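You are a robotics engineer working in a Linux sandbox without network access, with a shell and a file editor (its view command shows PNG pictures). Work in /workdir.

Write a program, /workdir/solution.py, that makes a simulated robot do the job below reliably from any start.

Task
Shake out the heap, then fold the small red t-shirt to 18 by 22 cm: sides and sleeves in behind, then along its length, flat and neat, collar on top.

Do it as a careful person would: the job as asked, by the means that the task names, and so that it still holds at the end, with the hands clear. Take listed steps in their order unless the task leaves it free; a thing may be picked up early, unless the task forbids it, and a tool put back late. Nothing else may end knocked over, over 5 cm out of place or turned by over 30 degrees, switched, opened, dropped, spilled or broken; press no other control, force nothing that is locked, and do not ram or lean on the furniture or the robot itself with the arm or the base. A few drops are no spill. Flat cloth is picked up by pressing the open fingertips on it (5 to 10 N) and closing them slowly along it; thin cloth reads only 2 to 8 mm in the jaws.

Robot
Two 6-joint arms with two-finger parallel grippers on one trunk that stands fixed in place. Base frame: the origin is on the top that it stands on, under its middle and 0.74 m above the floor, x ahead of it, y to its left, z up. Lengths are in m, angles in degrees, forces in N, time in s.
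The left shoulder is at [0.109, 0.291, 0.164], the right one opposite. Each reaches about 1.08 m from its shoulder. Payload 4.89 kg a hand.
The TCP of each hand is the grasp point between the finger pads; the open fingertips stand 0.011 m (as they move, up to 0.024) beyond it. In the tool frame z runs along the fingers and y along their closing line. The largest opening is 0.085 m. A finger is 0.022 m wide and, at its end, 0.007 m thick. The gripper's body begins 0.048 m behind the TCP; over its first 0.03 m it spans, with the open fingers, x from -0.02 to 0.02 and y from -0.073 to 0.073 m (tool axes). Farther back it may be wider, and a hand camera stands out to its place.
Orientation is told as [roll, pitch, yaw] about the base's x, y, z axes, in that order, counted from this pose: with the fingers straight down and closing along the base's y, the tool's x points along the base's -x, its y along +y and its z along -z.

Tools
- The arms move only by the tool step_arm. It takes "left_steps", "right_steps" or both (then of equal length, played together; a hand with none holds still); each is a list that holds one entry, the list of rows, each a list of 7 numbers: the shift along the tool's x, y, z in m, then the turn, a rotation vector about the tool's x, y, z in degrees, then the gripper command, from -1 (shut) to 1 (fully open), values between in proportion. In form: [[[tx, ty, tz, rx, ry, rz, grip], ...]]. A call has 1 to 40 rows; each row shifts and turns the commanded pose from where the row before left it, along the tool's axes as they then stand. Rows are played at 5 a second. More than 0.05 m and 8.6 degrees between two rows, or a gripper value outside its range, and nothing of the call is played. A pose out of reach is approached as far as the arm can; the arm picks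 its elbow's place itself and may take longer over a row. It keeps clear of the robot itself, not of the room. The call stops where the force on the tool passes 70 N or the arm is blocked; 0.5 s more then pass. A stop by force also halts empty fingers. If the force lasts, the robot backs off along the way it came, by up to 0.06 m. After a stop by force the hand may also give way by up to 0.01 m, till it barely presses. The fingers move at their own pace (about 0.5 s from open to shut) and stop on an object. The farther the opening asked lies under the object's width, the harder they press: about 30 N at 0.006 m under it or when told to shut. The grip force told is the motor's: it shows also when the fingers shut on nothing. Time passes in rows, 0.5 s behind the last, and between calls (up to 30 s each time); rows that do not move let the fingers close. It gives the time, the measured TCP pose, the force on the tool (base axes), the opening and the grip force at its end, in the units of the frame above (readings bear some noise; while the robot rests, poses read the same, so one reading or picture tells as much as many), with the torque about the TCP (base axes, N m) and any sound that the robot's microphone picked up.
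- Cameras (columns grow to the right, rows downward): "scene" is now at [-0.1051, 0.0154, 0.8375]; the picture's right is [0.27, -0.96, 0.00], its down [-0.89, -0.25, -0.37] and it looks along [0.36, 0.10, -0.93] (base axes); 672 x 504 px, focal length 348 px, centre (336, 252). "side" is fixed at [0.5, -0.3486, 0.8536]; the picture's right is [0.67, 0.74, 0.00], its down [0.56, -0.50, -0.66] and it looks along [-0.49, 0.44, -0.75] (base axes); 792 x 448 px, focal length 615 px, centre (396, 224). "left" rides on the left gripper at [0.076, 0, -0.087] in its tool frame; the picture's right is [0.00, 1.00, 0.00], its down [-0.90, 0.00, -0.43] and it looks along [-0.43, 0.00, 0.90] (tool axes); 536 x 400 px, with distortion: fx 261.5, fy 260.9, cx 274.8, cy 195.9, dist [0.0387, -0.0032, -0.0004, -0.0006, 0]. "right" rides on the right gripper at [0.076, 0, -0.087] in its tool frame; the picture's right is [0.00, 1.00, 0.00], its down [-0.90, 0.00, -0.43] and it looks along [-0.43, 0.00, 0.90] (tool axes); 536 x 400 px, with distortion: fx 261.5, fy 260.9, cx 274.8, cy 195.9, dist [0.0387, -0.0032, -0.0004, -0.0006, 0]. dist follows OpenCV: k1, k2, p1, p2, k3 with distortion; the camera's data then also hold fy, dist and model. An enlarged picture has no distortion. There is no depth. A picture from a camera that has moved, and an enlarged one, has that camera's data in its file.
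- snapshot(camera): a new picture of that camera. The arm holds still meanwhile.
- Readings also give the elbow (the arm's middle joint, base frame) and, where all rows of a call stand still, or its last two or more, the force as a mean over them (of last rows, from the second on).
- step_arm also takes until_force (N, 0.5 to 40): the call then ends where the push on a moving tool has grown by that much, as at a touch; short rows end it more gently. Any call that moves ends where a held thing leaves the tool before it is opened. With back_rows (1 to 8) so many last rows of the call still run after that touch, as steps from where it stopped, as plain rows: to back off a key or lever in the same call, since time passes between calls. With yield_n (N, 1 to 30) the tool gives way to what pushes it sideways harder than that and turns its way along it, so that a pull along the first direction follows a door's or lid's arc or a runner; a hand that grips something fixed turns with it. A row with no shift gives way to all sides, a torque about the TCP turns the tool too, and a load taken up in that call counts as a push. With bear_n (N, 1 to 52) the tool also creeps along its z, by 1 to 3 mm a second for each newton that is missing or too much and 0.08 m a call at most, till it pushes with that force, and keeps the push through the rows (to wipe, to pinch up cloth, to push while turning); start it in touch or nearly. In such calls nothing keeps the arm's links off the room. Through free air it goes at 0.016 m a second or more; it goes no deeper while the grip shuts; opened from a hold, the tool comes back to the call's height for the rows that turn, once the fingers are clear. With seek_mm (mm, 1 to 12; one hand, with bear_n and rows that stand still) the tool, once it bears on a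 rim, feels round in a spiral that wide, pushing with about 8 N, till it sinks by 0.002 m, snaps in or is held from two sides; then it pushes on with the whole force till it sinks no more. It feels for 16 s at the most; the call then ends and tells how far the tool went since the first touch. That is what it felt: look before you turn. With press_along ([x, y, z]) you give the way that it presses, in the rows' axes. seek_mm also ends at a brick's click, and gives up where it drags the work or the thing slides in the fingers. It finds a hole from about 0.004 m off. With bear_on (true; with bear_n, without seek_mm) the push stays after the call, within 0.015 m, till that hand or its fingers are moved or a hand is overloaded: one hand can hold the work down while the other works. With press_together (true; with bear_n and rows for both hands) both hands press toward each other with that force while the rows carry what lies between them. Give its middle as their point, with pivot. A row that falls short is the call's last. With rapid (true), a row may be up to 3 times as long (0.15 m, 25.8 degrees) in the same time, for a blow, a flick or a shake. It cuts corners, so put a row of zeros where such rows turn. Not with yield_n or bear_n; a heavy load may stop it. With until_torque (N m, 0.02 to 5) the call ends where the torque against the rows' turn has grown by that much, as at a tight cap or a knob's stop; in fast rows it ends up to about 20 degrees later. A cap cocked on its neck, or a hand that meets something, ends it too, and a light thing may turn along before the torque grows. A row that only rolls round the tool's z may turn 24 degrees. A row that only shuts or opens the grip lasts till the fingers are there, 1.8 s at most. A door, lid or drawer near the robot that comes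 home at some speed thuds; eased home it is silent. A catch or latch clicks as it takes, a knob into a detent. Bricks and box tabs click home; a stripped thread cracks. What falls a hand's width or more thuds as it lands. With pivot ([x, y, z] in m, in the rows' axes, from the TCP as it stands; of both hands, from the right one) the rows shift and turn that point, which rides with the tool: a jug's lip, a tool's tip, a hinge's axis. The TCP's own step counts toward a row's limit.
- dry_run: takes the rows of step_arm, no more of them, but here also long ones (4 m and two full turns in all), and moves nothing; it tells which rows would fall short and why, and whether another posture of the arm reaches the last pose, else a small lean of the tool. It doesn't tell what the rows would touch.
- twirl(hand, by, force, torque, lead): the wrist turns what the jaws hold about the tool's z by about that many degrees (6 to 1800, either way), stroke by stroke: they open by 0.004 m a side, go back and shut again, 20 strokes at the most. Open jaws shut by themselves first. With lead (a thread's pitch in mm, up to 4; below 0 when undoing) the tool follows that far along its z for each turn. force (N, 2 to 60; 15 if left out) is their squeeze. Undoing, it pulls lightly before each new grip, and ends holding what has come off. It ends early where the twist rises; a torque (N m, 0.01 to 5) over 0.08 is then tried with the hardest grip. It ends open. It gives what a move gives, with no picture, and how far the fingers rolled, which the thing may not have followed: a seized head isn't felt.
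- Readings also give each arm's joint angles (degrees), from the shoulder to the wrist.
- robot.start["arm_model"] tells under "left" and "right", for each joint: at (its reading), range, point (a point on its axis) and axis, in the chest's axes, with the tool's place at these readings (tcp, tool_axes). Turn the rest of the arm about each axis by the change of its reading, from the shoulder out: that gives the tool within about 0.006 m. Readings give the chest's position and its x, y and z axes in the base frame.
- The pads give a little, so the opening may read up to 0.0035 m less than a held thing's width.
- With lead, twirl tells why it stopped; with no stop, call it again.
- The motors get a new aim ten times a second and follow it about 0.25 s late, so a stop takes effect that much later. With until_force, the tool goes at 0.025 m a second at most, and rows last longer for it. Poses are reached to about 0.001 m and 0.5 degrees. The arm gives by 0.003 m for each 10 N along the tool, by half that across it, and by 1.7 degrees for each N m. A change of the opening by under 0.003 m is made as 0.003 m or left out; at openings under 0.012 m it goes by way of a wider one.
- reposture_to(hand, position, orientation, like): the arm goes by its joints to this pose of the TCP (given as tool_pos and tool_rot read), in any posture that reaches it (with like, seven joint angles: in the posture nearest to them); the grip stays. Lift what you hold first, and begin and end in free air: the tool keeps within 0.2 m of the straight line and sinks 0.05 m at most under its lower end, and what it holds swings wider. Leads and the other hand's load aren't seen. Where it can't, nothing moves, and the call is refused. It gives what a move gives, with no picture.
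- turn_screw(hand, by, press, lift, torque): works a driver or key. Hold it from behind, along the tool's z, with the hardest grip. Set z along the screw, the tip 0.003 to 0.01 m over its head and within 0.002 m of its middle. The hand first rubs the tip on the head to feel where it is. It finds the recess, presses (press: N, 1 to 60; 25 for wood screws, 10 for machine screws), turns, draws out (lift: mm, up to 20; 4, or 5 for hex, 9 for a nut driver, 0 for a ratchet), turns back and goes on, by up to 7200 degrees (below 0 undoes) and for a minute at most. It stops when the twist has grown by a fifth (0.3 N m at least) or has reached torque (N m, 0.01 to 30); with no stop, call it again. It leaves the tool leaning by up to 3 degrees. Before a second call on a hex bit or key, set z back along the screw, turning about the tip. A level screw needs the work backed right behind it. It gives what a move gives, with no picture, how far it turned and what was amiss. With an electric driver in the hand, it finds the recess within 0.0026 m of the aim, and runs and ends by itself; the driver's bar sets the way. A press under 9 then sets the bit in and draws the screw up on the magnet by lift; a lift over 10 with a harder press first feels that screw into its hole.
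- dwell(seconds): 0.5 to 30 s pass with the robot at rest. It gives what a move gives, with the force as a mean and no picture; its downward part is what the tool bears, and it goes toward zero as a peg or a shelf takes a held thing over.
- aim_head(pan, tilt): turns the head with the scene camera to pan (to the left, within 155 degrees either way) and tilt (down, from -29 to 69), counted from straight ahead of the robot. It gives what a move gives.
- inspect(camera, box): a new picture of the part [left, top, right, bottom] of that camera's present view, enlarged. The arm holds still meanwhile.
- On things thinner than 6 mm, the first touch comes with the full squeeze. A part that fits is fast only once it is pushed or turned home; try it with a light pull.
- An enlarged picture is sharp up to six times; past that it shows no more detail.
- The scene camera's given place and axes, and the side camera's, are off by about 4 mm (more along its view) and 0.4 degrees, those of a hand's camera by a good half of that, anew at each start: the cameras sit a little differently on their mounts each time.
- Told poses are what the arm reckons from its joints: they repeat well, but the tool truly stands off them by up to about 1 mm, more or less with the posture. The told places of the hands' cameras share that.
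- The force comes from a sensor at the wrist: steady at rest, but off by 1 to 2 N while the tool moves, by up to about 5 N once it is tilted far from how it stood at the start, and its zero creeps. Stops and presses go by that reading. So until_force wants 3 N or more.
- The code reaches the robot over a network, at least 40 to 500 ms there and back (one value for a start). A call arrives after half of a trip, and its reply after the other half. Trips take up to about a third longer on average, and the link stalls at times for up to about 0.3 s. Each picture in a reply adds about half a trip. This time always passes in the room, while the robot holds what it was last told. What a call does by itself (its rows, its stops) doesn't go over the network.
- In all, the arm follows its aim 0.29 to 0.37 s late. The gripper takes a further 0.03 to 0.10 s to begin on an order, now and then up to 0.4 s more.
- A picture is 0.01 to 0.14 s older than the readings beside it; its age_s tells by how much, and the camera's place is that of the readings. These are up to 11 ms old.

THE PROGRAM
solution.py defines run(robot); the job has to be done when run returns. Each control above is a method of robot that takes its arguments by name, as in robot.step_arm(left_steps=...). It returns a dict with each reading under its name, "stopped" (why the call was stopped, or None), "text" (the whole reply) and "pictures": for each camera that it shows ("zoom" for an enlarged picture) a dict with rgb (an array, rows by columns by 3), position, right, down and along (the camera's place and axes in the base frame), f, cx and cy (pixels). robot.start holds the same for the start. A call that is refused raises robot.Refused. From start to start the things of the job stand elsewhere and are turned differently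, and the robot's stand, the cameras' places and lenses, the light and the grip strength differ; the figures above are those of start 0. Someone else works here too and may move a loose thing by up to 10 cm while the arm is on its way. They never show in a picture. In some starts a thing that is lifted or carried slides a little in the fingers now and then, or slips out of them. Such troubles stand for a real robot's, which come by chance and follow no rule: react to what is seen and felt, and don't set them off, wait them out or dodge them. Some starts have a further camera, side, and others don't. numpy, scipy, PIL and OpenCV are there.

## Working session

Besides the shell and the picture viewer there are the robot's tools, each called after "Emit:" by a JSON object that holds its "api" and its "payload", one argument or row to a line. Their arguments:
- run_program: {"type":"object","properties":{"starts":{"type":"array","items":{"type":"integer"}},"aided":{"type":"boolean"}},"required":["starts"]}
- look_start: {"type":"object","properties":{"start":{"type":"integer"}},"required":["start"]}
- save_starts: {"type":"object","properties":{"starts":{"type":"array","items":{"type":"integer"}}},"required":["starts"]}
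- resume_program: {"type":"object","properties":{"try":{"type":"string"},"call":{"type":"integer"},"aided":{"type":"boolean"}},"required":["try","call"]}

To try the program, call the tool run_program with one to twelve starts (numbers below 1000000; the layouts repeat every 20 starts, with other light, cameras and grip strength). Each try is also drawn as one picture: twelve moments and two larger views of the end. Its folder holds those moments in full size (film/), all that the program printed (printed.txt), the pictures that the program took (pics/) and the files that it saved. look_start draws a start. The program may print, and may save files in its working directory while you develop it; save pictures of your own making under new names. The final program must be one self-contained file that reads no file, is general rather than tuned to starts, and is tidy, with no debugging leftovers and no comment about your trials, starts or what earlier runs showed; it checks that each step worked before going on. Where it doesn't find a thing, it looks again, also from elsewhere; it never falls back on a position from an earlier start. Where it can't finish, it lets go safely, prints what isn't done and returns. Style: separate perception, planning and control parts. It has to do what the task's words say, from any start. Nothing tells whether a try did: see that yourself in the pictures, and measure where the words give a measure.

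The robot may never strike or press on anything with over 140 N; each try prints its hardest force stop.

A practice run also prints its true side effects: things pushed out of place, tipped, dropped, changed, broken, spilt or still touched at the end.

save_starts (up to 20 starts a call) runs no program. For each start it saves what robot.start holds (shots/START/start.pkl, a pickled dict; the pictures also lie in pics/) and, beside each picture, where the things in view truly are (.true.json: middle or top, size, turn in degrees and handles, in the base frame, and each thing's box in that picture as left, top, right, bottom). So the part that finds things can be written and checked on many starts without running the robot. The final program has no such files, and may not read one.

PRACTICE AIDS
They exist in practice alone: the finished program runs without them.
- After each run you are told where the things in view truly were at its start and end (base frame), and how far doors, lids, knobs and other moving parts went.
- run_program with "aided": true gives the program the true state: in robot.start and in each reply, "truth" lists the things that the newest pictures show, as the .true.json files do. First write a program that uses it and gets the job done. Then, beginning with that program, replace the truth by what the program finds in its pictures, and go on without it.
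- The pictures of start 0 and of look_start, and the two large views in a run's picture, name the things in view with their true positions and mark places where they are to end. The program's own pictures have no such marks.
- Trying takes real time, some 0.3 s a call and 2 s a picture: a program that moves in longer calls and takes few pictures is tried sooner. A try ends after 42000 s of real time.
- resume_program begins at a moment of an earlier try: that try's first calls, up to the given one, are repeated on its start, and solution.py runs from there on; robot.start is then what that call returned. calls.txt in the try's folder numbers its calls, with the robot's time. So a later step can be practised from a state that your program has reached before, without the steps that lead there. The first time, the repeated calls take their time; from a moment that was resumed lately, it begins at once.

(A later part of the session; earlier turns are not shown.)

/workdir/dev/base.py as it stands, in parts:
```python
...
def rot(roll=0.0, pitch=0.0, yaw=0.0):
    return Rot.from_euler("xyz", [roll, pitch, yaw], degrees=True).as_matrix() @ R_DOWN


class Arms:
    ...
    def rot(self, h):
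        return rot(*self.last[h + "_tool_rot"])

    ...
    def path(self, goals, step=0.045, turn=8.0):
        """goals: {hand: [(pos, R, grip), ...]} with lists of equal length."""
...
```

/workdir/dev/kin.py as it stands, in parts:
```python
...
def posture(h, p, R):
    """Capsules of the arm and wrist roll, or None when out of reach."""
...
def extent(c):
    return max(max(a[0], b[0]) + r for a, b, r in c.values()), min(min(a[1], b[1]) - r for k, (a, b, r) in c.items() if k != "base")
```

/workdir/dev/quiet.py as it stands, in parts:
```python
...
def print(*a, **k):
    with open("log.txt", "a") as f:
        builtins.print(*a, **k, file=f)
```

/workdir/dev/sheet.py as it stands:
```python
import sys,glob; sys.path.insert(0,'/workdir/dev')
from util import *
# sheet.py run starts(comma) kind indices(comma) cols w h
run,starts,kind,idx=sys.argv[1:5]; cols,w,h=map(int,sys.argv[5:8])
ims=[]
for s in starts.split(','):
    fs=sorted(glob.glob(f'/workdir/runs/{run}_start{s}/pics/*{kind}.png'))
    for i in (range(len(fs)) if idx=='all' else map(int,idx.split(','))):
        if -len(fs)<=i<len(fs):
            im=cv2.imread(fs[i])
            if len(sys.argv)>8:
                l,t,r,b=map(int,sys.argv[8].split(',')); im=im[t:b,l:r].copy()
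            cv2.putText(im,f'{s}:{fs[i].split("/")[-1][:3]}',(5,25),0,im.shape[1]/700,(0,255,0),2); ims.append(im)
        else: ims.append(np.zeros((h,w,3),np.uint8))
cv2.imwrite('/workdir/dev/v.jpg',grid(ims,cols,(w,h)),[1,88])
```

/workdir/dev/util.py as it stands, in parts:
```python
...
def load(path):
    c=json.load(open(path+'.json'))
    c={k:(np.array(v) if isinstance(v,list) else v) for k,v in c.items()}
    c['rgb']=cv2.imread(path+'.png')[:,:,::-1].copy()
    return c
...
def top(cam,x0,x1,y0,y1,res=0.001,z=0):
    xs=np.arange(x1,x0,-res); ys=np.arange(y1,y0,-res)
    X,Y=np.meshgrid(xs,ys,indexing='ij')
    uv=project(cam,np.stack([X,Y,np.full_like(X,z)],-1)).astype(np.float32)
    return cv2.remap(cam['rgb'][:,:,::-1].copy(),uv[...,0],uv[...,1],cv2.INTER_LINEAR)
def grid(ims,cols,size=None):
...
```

View /workdir/dev/v.jpg

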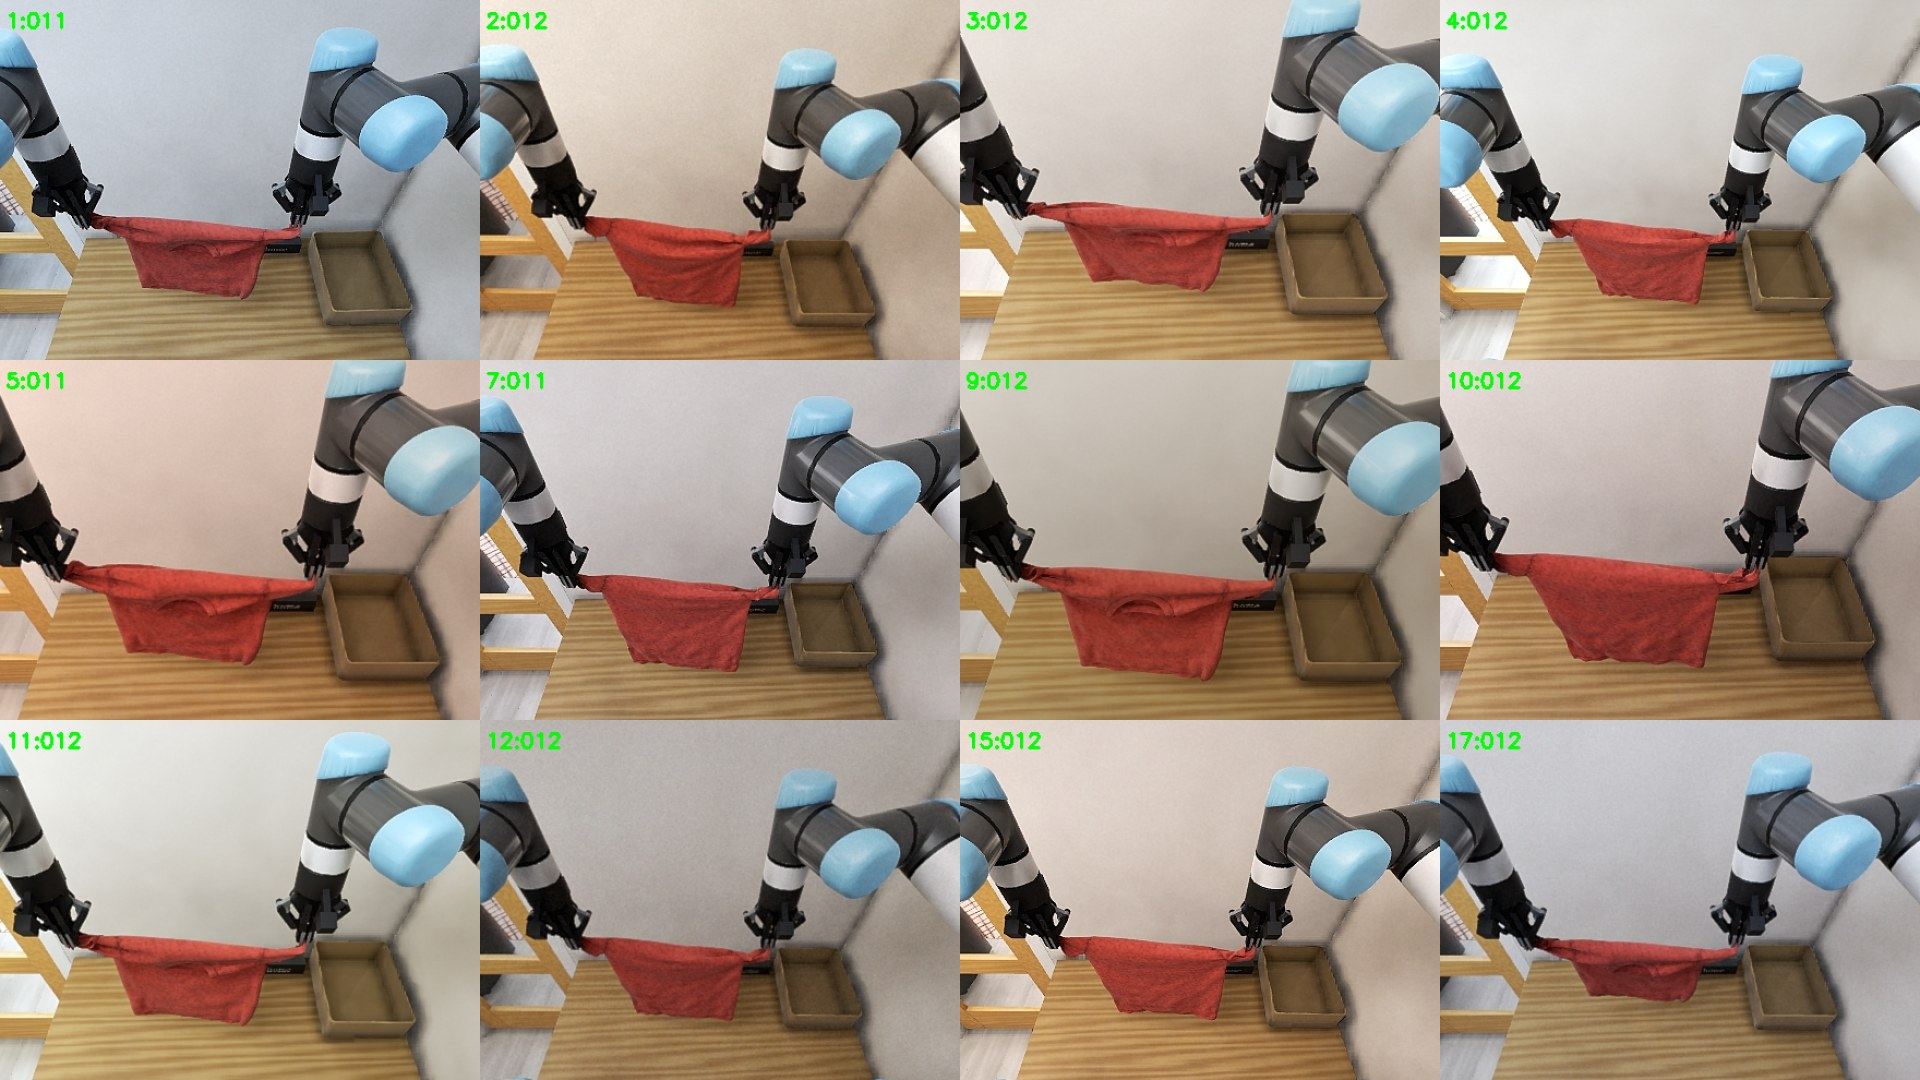

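```bash
cd /workdir; python3 - <<'EOF'
import re,sys
sys.path.insert(0,'dev')
from kin import *; from base import rot
for s in (1,2,11,3,4,9,10,15,17,5,7,12):
    L=open(f'runs/006_start{s}/log.txt').read().split('\n')
    for i,l in enumerate(L):
        if 'blocked' in l and l.startswith('step'):
            m=re.findall(r'\[[^\]]*\]',L[i+2]); p,r=eval(m[0]),eval(m[1])
            c=posture('right',np.array(p),rot(*r))[0]
            e=[x for x in L[i:i+25] if x.startswith('right_elbow')][0]
            print(s,p,r,np.round(extent(c),3),{k:round(min(a[1],b[1])-q,3) for k,(a,b,q) in c.items() if k in('elbow','fore')},e)
        if l.startswith('step') and 'fall' in l: print(s,l)
EOF
grep -h "short" runs/006_start*/log.txt | cut -c1-250 | sort | uniq -c; python3 dev/sheet.py 006 1,3,7,9,11,17 zoom 1,2 4 480 360
```

```text
1 [0.2761, -0.129, 0.3569] [-0.3, 0.0, -0.6] [ 0.325 -0.532] {'elbow': np.float64(-0.532), 'fore': np.float64(-0.532)} right_elbow: [-0.073, -0.4941, 0.561]
2 [0.2751, -0.1204, 0.3583] [-0.5, -0.2, -0.6] [ 0.323 -0.532] {'elbow': np.float64(-0.532), 'fore': np.float64(-0.532)} right_elbow: [-0.0649, -0.4939, 0.563]
11 [0.2757, -0.1314, 0.3571] [-0.3, 0.0, -0.2] [ 0.324 -0.533] {'elbow': np.float64(-0.533), 'fore': np.float64(-0.533)} right_elbow: [-0.075, -0.4951, 0.56]
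3 [0.276, -0.1357, 0.3587] [-0.4, -0.2, -0.4] [ 0.324 -0.533] {'elbow': np.float64(-0.533), 'fore': np.float64(-0.533)} right_elbow: [-0.079, -0.4949, 0.5591]
3 [0.2051, -0.1187, 0.1092] [0.5, 0.7, -88.8] [ 0.27  -0.533] {'elbow': np.float64(-0.533), 'fore': np.float64(-0.531)} right_elbow: [-0.0369, -0.4929, 0.571]
4 [0.2752, -0.126, 0.3545] [-0.6, 0.1, -0.3] [ 0.324 -0.532] {'elbow': np.float64(-0.532), 'fore': np.float64(-0.532)} right_elbow: [-0.07, -0.494, 0.5621]
9 [0.2769, -0.1306, 0.3609] [-0.3, -0.4, -0.6] [ 0.324 -0.533] {'elbow': np.float64(-0.533), 'fore': np.float64(-0.533)} right_elbow: [-0.0749, -0.495, 0.56]
10 [0.2759, -0.1335, 0.3551] [-0.3, 0.2, -0.1] [ 0.325 -0.533] {'elbow': np.float64(-0.533), 'fore': np.float64(-0.533)} right_elbow: [-0.077, -0.4948, 0.5589]
10 [0.164, -0.0839, 0.1009] [-0.1, 0.7, 44.5] [ 0.255 -0.523] {'elbow': np.float64(-0.523), 'fore': np.float64(-0.519)} right_elbow: [0.001, -0.4806, 0.5809]
15 [0.2765, -0.1332, 0.3587] [-0.3, -0.2, -0.4] [ 0.324 -0.533] {'elbow': np.float64(-0.533), 'fore': np.float64(-0.533)} right_elbow: [-0.077, -0.4951, 0.5592]
17 [0.2757, -0.1298, 0.358] [-0.6, 0.0, -0.7] [ 0.324 -0.533] {'elbow': np.float64(-0.533), 'fore': np.float64(-0.533)} right_elbow: [-0.0729, -0.4951, 0.561]
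17 [0.1579, -0.0912, 0.0857] [0.1, -0.2, 90.2] [ 0.247 -0.523] {'elbow': np.float64(-0.523), 'fore': np.float64(-0.518)} right_elbow: [-0.0001, -0.4812, 0.5802]
5 [0.2777, -0.1321, 0.358] [-0.6, -0.3, -0.5] [ 0.325 -0.532] {'elbow': np.float64(-0.532), 'fore': np.float64(-0.532)} right_elbow: [-0.075, -0.494, 0.56]
5 [0.1632, -0.0792, 0.1012] [0.3, -0.2, -0.1] [ 0.254 -0.522] {'elbow': np.float64(-0.522), 'fore': np.float64(-0.518)} right_elbow: [0.0021, -0.48, 0.5809]
7 [0.2768, -0.1309, 0.3604] [-0.6, -0.3, -0.5] [ 0.324 -0.533] {'elbow': np.float64(-0.533), 'fore': np.float64(-0.533)} right_elbow: [-0.0738, -0.495, 0.5601]
7 [0.1628, -0.096, 0.0864] [-0.6, 0.4, 89.9] [ 0.248 -0.524] {'elbow': np.float64(-0.524), 'fore': np.float64(-0.52)} right_elbow: [-0.0019, -0.4819, 0.5801]
12 [0.275, -0.1273, 0.3542] [-0.8, 0.2, -0.5] [ 0.324 -0.532] {'elbow': np.float64(-0.532), 'fore': np.float64(-0.532)} right_elbow: [-0.0701, -0.4941, 0.562]
```

View /workdir/dev/v.jpg

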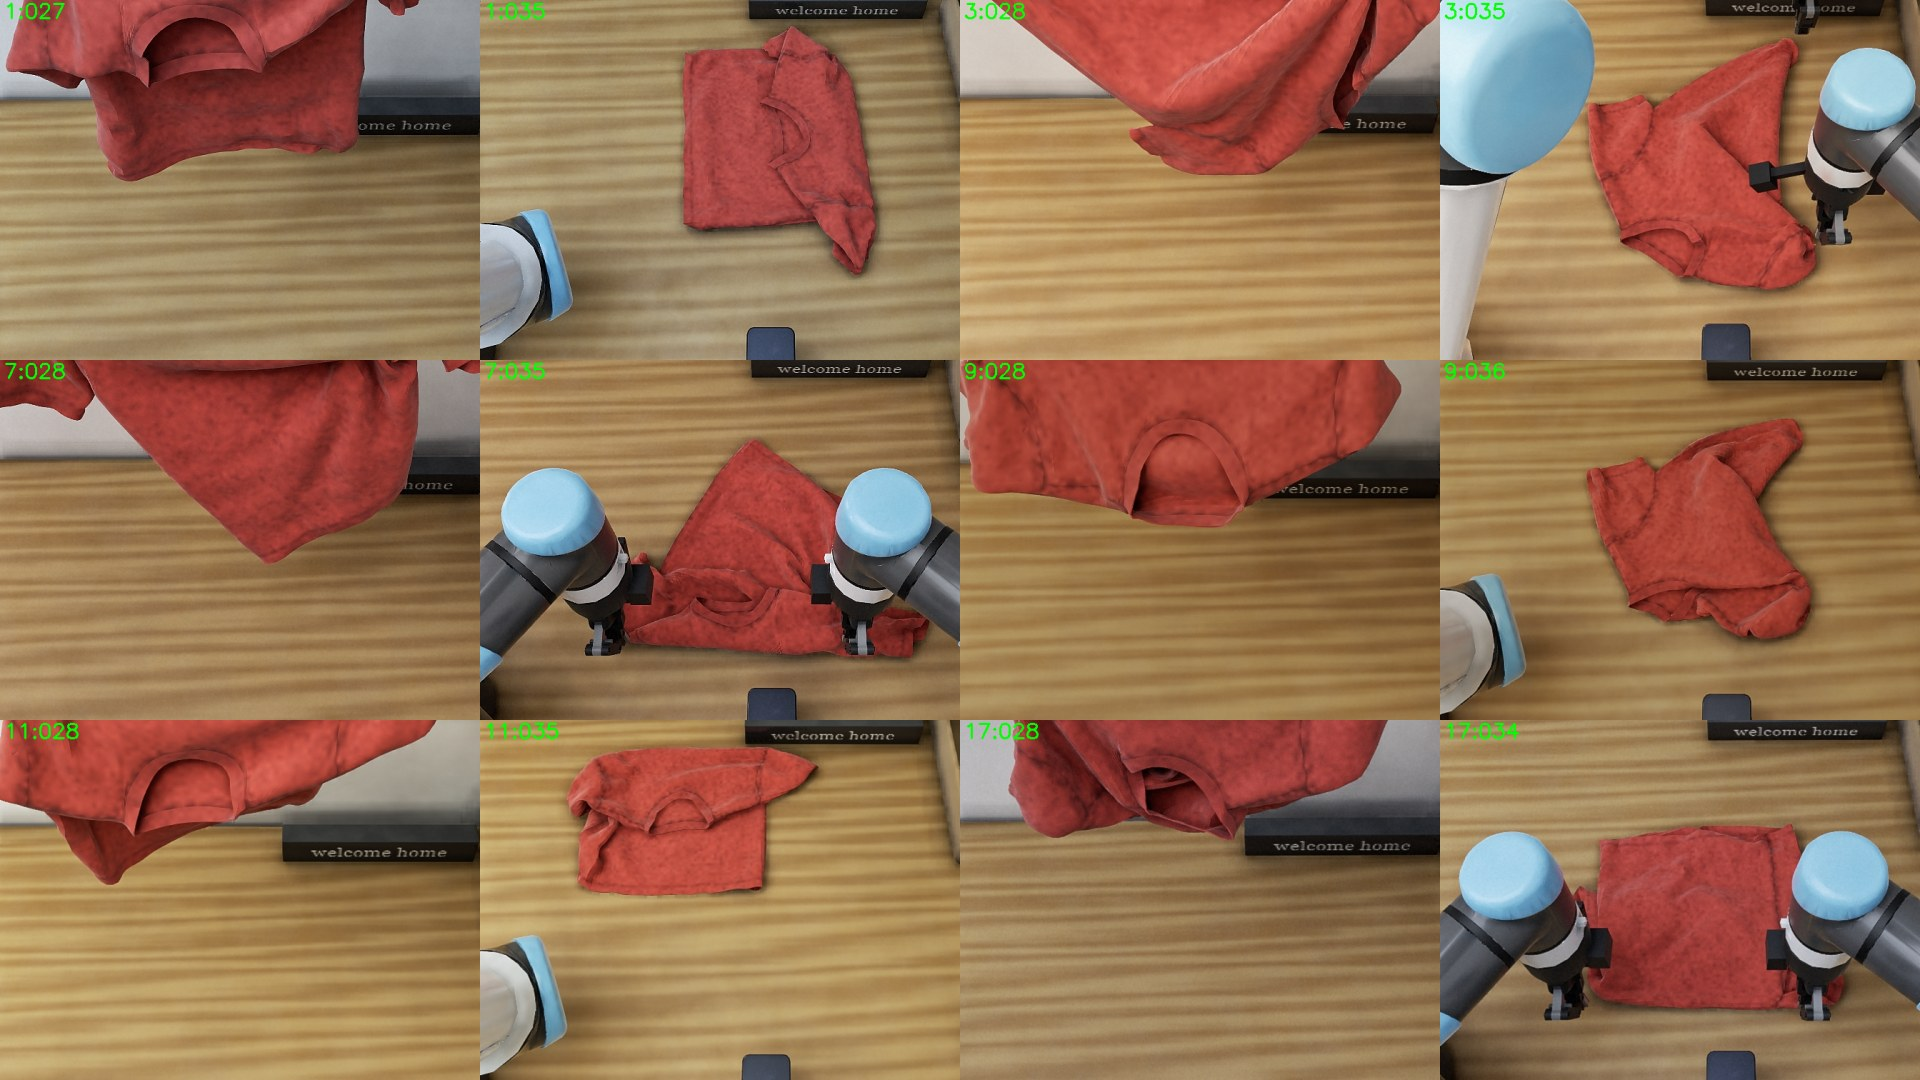

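```bash
cd /workdir; python3 -c "
import sys,glob; sys.path.insert(0,'dev')
from util import *
ims=[]
for s,(x0,y0) in ((1,(0.1,-0.2)),(11,(0.15,-0.12)),(9,(0.1,-0.2)),(3,(0.1,-0.2))):
    c=load(sorted(glob.glob(f'runs/006_start{s}/pics/*zoom.png'))[-1][:-4])
    k=top(c,x0,x0+0.5,y0,y0+0.5,0.000625,0.005)
    for i in range(0,800,80):
        for j in range(0,800,80): cv2.drawMarker(k,(i,j),(255,255,255),0,7)
    ims.append(k)
cv2.imwrite('dev/v.jpg',grid(ims,2))
"; grep TRUTH runs/006_start{1,3,9,11}/log.txt | sed 's/.*start\([0-9]*\).*own_corners/\1/' | awk '{n[$1]++; if(n[$1]==5||n[$1]==7) print}'
```

```text
1': [[0.391, -0.05, 0.25], [0.378, 0.217, 0.238], [0.361, 0.233, 0.387], [0.378, -0.074, 0.464]], 'lies_open': 0.21, 'neck': [0.326, 0.095, 0.425]}
1': [[0.232, 0.119, 0.004], [0.512, 0.139, 0.005], [0.539, -0.006, 0.008], [0.179, -0.107, 0.001]], 'lies_open': 0.58, 'neck': [0.375, -0.004, 0.006]}
3': [[0.44, 0.044, 0.327], [0.357, 0.239, 0.515], [0.407, 0.108, 0.221], [0.39, -0.097, 0.471]], 'lies_open': 0.2, 'neck': [0.38, -0.076, 0.334]}
3': [[0.338, 0.025, 0.002], [0.533, -0.1, 0.004], [0.403, 0.208, 0.006], [0.198, -0.106, 0.007]], 'lies_open': 0.59, 'neck': [0.178, 0.097, 0.002]}
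9': [[0.553, 0.03, 0.364], [0.378, 0.215, 0.512], [0.375, 0.254, 0.387], [0.399, -0.108, 0.445]], 'lies_open': 0.32, 'neck': [0.351, 0.061, 0.35]}
9': [[0.341, -0.018, 0.002], [0.507, -0.112, 0.004], [0.406, 0.208, 0.008], [0.2, -0.071, 0.011]], 'lies_open': 0.52, 'neck': [0.188, 0.09, 0.002]}
11': [[0.45, -0.019, 0.256], [0.443, 0.258, 0.303], [0.4, 0.242, 0.403], [0.382, -0.099, 0.494]], 'lies_open': 0.26, 'neck': [0.342, 0.105, 0.384]}
11': [[0.323, 0.011, 0.002], [0.368, 0.277, 0.002], [0.483, 0.281, 0.008], [0.546, -0.064, 0.014]], 'lies_open': 0.56, 'neck': [0.423, 0.136, 0.006]}
```

View /workdir/dev/v.jpg

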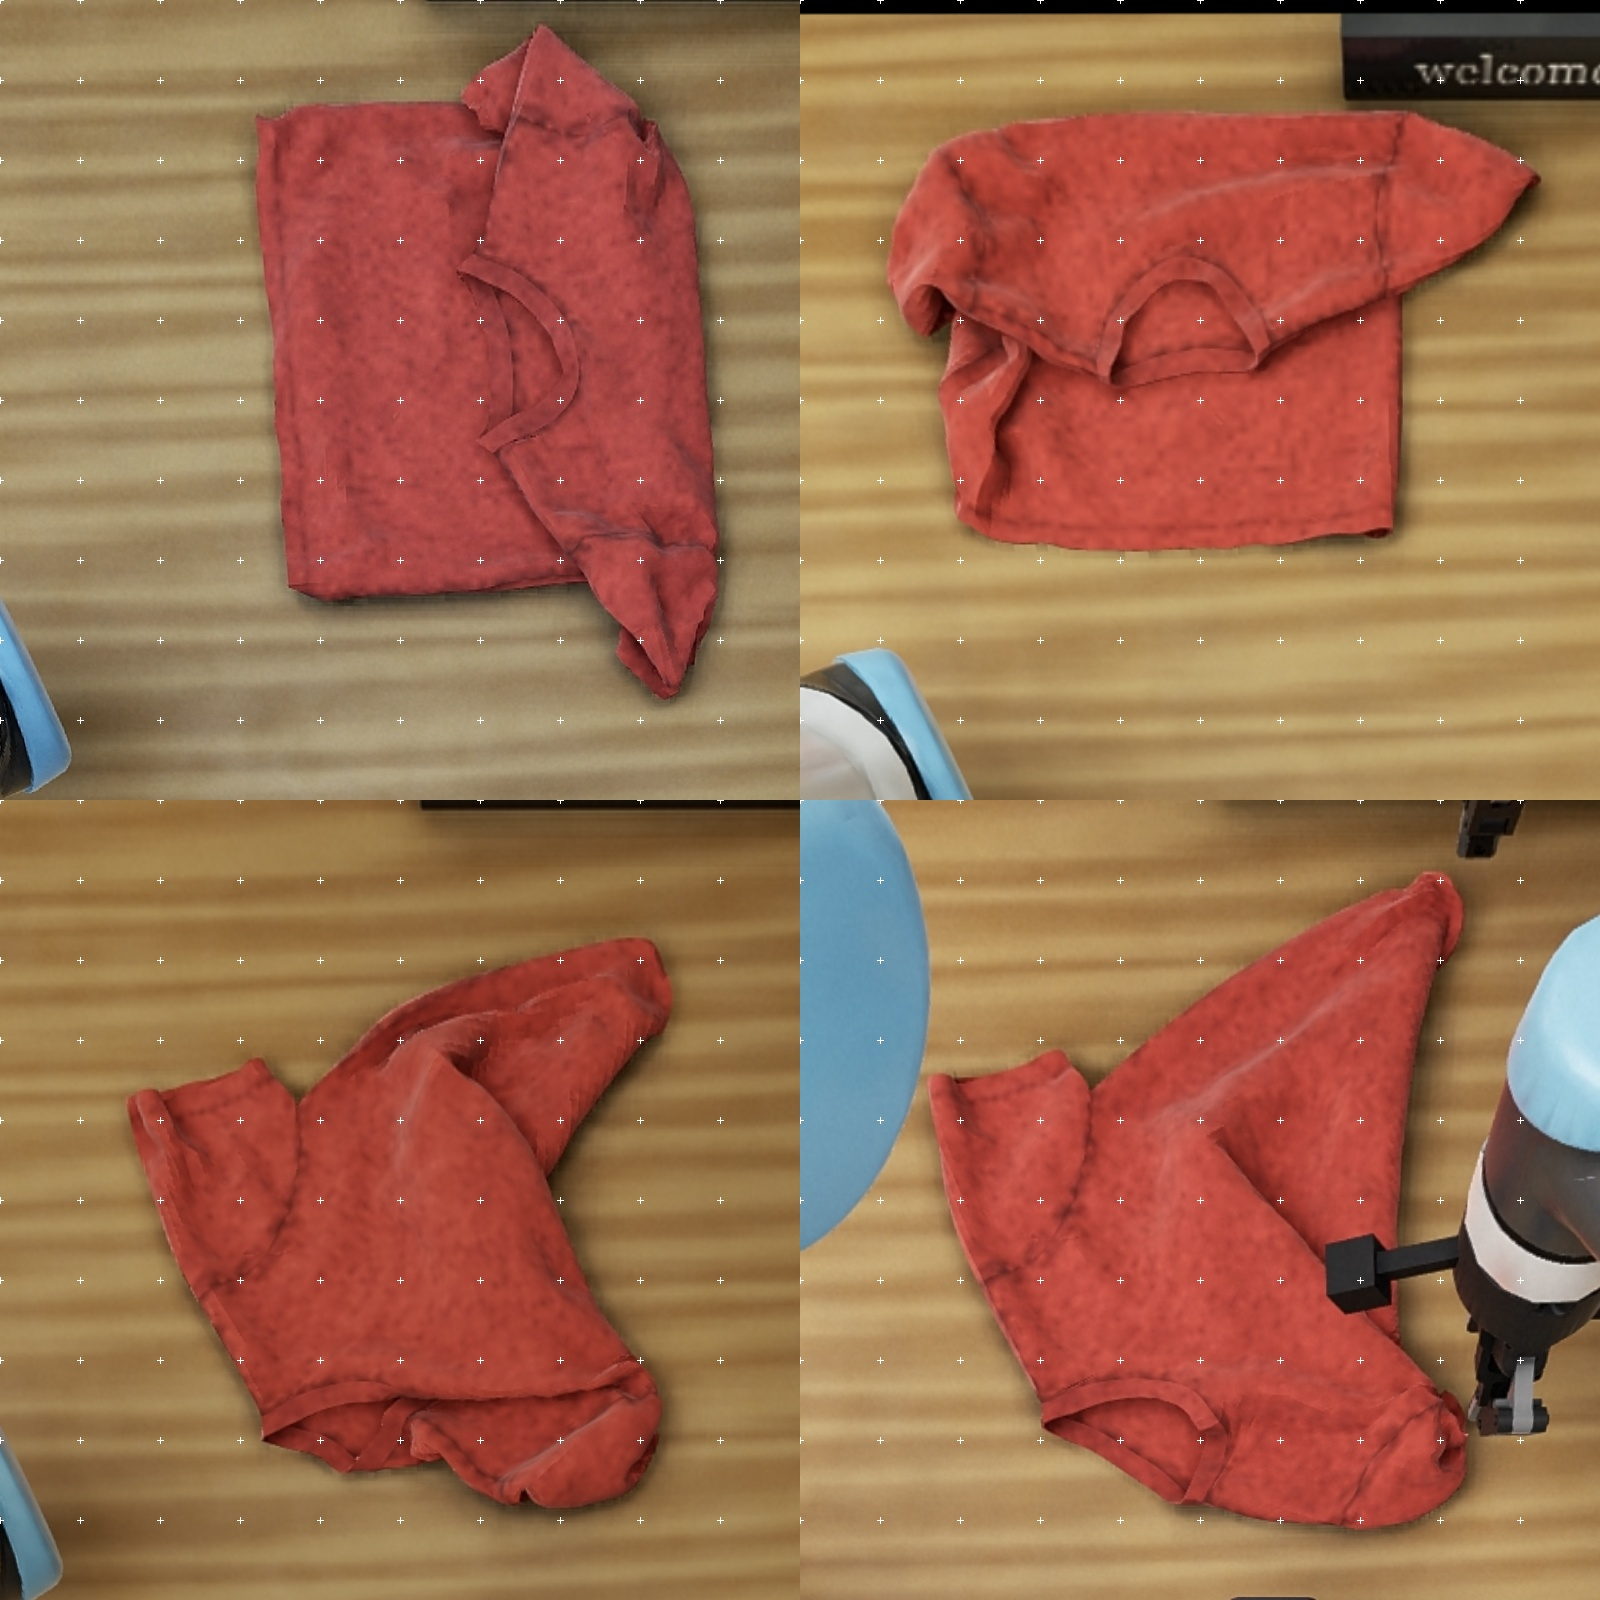

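```bash
cd /workdir; sed 's/, /,/g; s/ rows//; s/ stopped None \[\]//' runs/006_start2/log.txt | grep -v "^left_\|^right_\|^chest\|^inspect\|^head\|joints allow" | sed 's/\[[-0-9.,]*\]$//; s/.corners.:\[\[[^o]*top_z/top/' | cut -c1-130 | sed -n 12,42p; ls runs/006_start2/film; python3 -c "
import sys,glob; sys.path.insert(0,'dev')
from util import *
fs=sorted(glob.glob('runs/006_start2/film/*.png'))[2:8]
cv2.imwrite('dev/v.jpg',grid([cv2.imread(f) for f in fs],3,(480,360)))"
```

```text
step 11 {} real 147.3 clock 14.7
    left [0.3621,0.2483,0.4176] [0.4,0.2,-0.3] F [0.2,0.2,-0.4] w 0.0036 13.1 
    right [0.3591,-0.1104,0.4171] [-0.3,0.0,-0.2] F [0.0,0.0,-0.8] w 0.004 42.4 
step 15 {'until_force': 3} real 107.8 clock 17.4 stopped stopped in row 10 (right hand): the force on the tool changed by as much 
    left [0.3624,0.2857,0.4177] [0.5,0.1,-0.4] F [-0.2,-1.2,-0.5] w 0.0036 14.2 
    right [0.3588,-0.1488,0.4167] [-0.3,0.0,-0.3] F [-0.4,1.7,0.4] w 0.004 43.0 
clock: 17.4
stopped in row 10 (right hand): the force on the tool changed by as much as was asked; the commanded pose now lies on the row's li
SPAN 0.43451606414492894
TRUTH {'centre': [0.352,0.061,0.308],'corners': [[0.376,-0.15,0.395],[0.39,0.284,0.398],[0.35,0.286,0.399],[0.331,-0.153,0.388]],'
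step 10 {'rapid': True} real 91.1 clock 20.3
    left [0.362,0.2776,0.4174] [0.5,0.3,-0.3] F [0.0,-0.7,0.0] w 0.0036 13.8 
    right [0.3591,-0.1402,0.4168] [-0.3,0.1,-0.3] F [0.6,0.6,-0.8] w 0.004 43.3 
TRUTH {'centre': [0.353,0.062,0.299],'corners': [[0.376,-0.141,0.396],[0.39,0.277,0.398],[0.35,0.277,0.399],[0.332,-0.145,0.389]],
step 14 {} real 56.8 clock 22.1 stopped stopped in row 5 (right hand): the arm was blocked (forearm on something outside); the com
    left [0.275,0.2974,0.3568] [0.3,-0.2,-0.3] F [0.0,-0.9,0.1] w 0.0036 13.5 
    right [0.2751,-0.1204,0.3583] [-0.5,-0.2,-0.6] F [0.1,0.8,0.5] w 0.004 42.9 
clock: 22.1
the right forearm leant on something,up to 63 N
hardest press of base,trunk or arm so far: 47 N
stops so far: 1
stopped in row 5 (right hand): the arm was blocked (forearm on something outside); the commanded pose is now the measured one
step 1 {} real 42.4 clock 23.7
    left [0.2749,0.2976,0.358] [0.3,-0.1,-0.4] F [0.3,0.3,-0.5] w 0.0424 0.1 
    right [0.2755,-0.1206,0.3584] [-0.6,-0.2,-0.7] F [0.2,0.0,0.8] w 0.0428 0.1 
step 9 {} real 19.6 clock 26.2
    left [0.4204,0.4202,0.2999] [-0.2,-0.1,0.1] F [0.1,0.4,0.1] w 0.0424 0.1 
    right [0.4997,-0.2798,0.2997] [0.3,0.4,-0.1] F [-0.2,0.7,0.5] w 0.0428 0.1 
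TRUTH {'centre': [0.306,0.252,0.023],'corners': [[0.383,0.066,0.002],[0.328,0.417,0.002],[0.266,0.399,0.031],[0.218,0.134,0.003]],
step 13 {} real 38.9 clock 30.0
    left [0.3449,0.4052,0.0331] [-0.1,0.2,-92.0] F [-0.2,0.2,0.4] w 0.0396 0.0 
00_0s.png
01_6s.png
02_12s.png
03_18s.png
04_20s.png
05_26s.png
06_26s.png
07_37s.png
08_43s.png
09_49s.png
10_52s.png
11_52s.png
```

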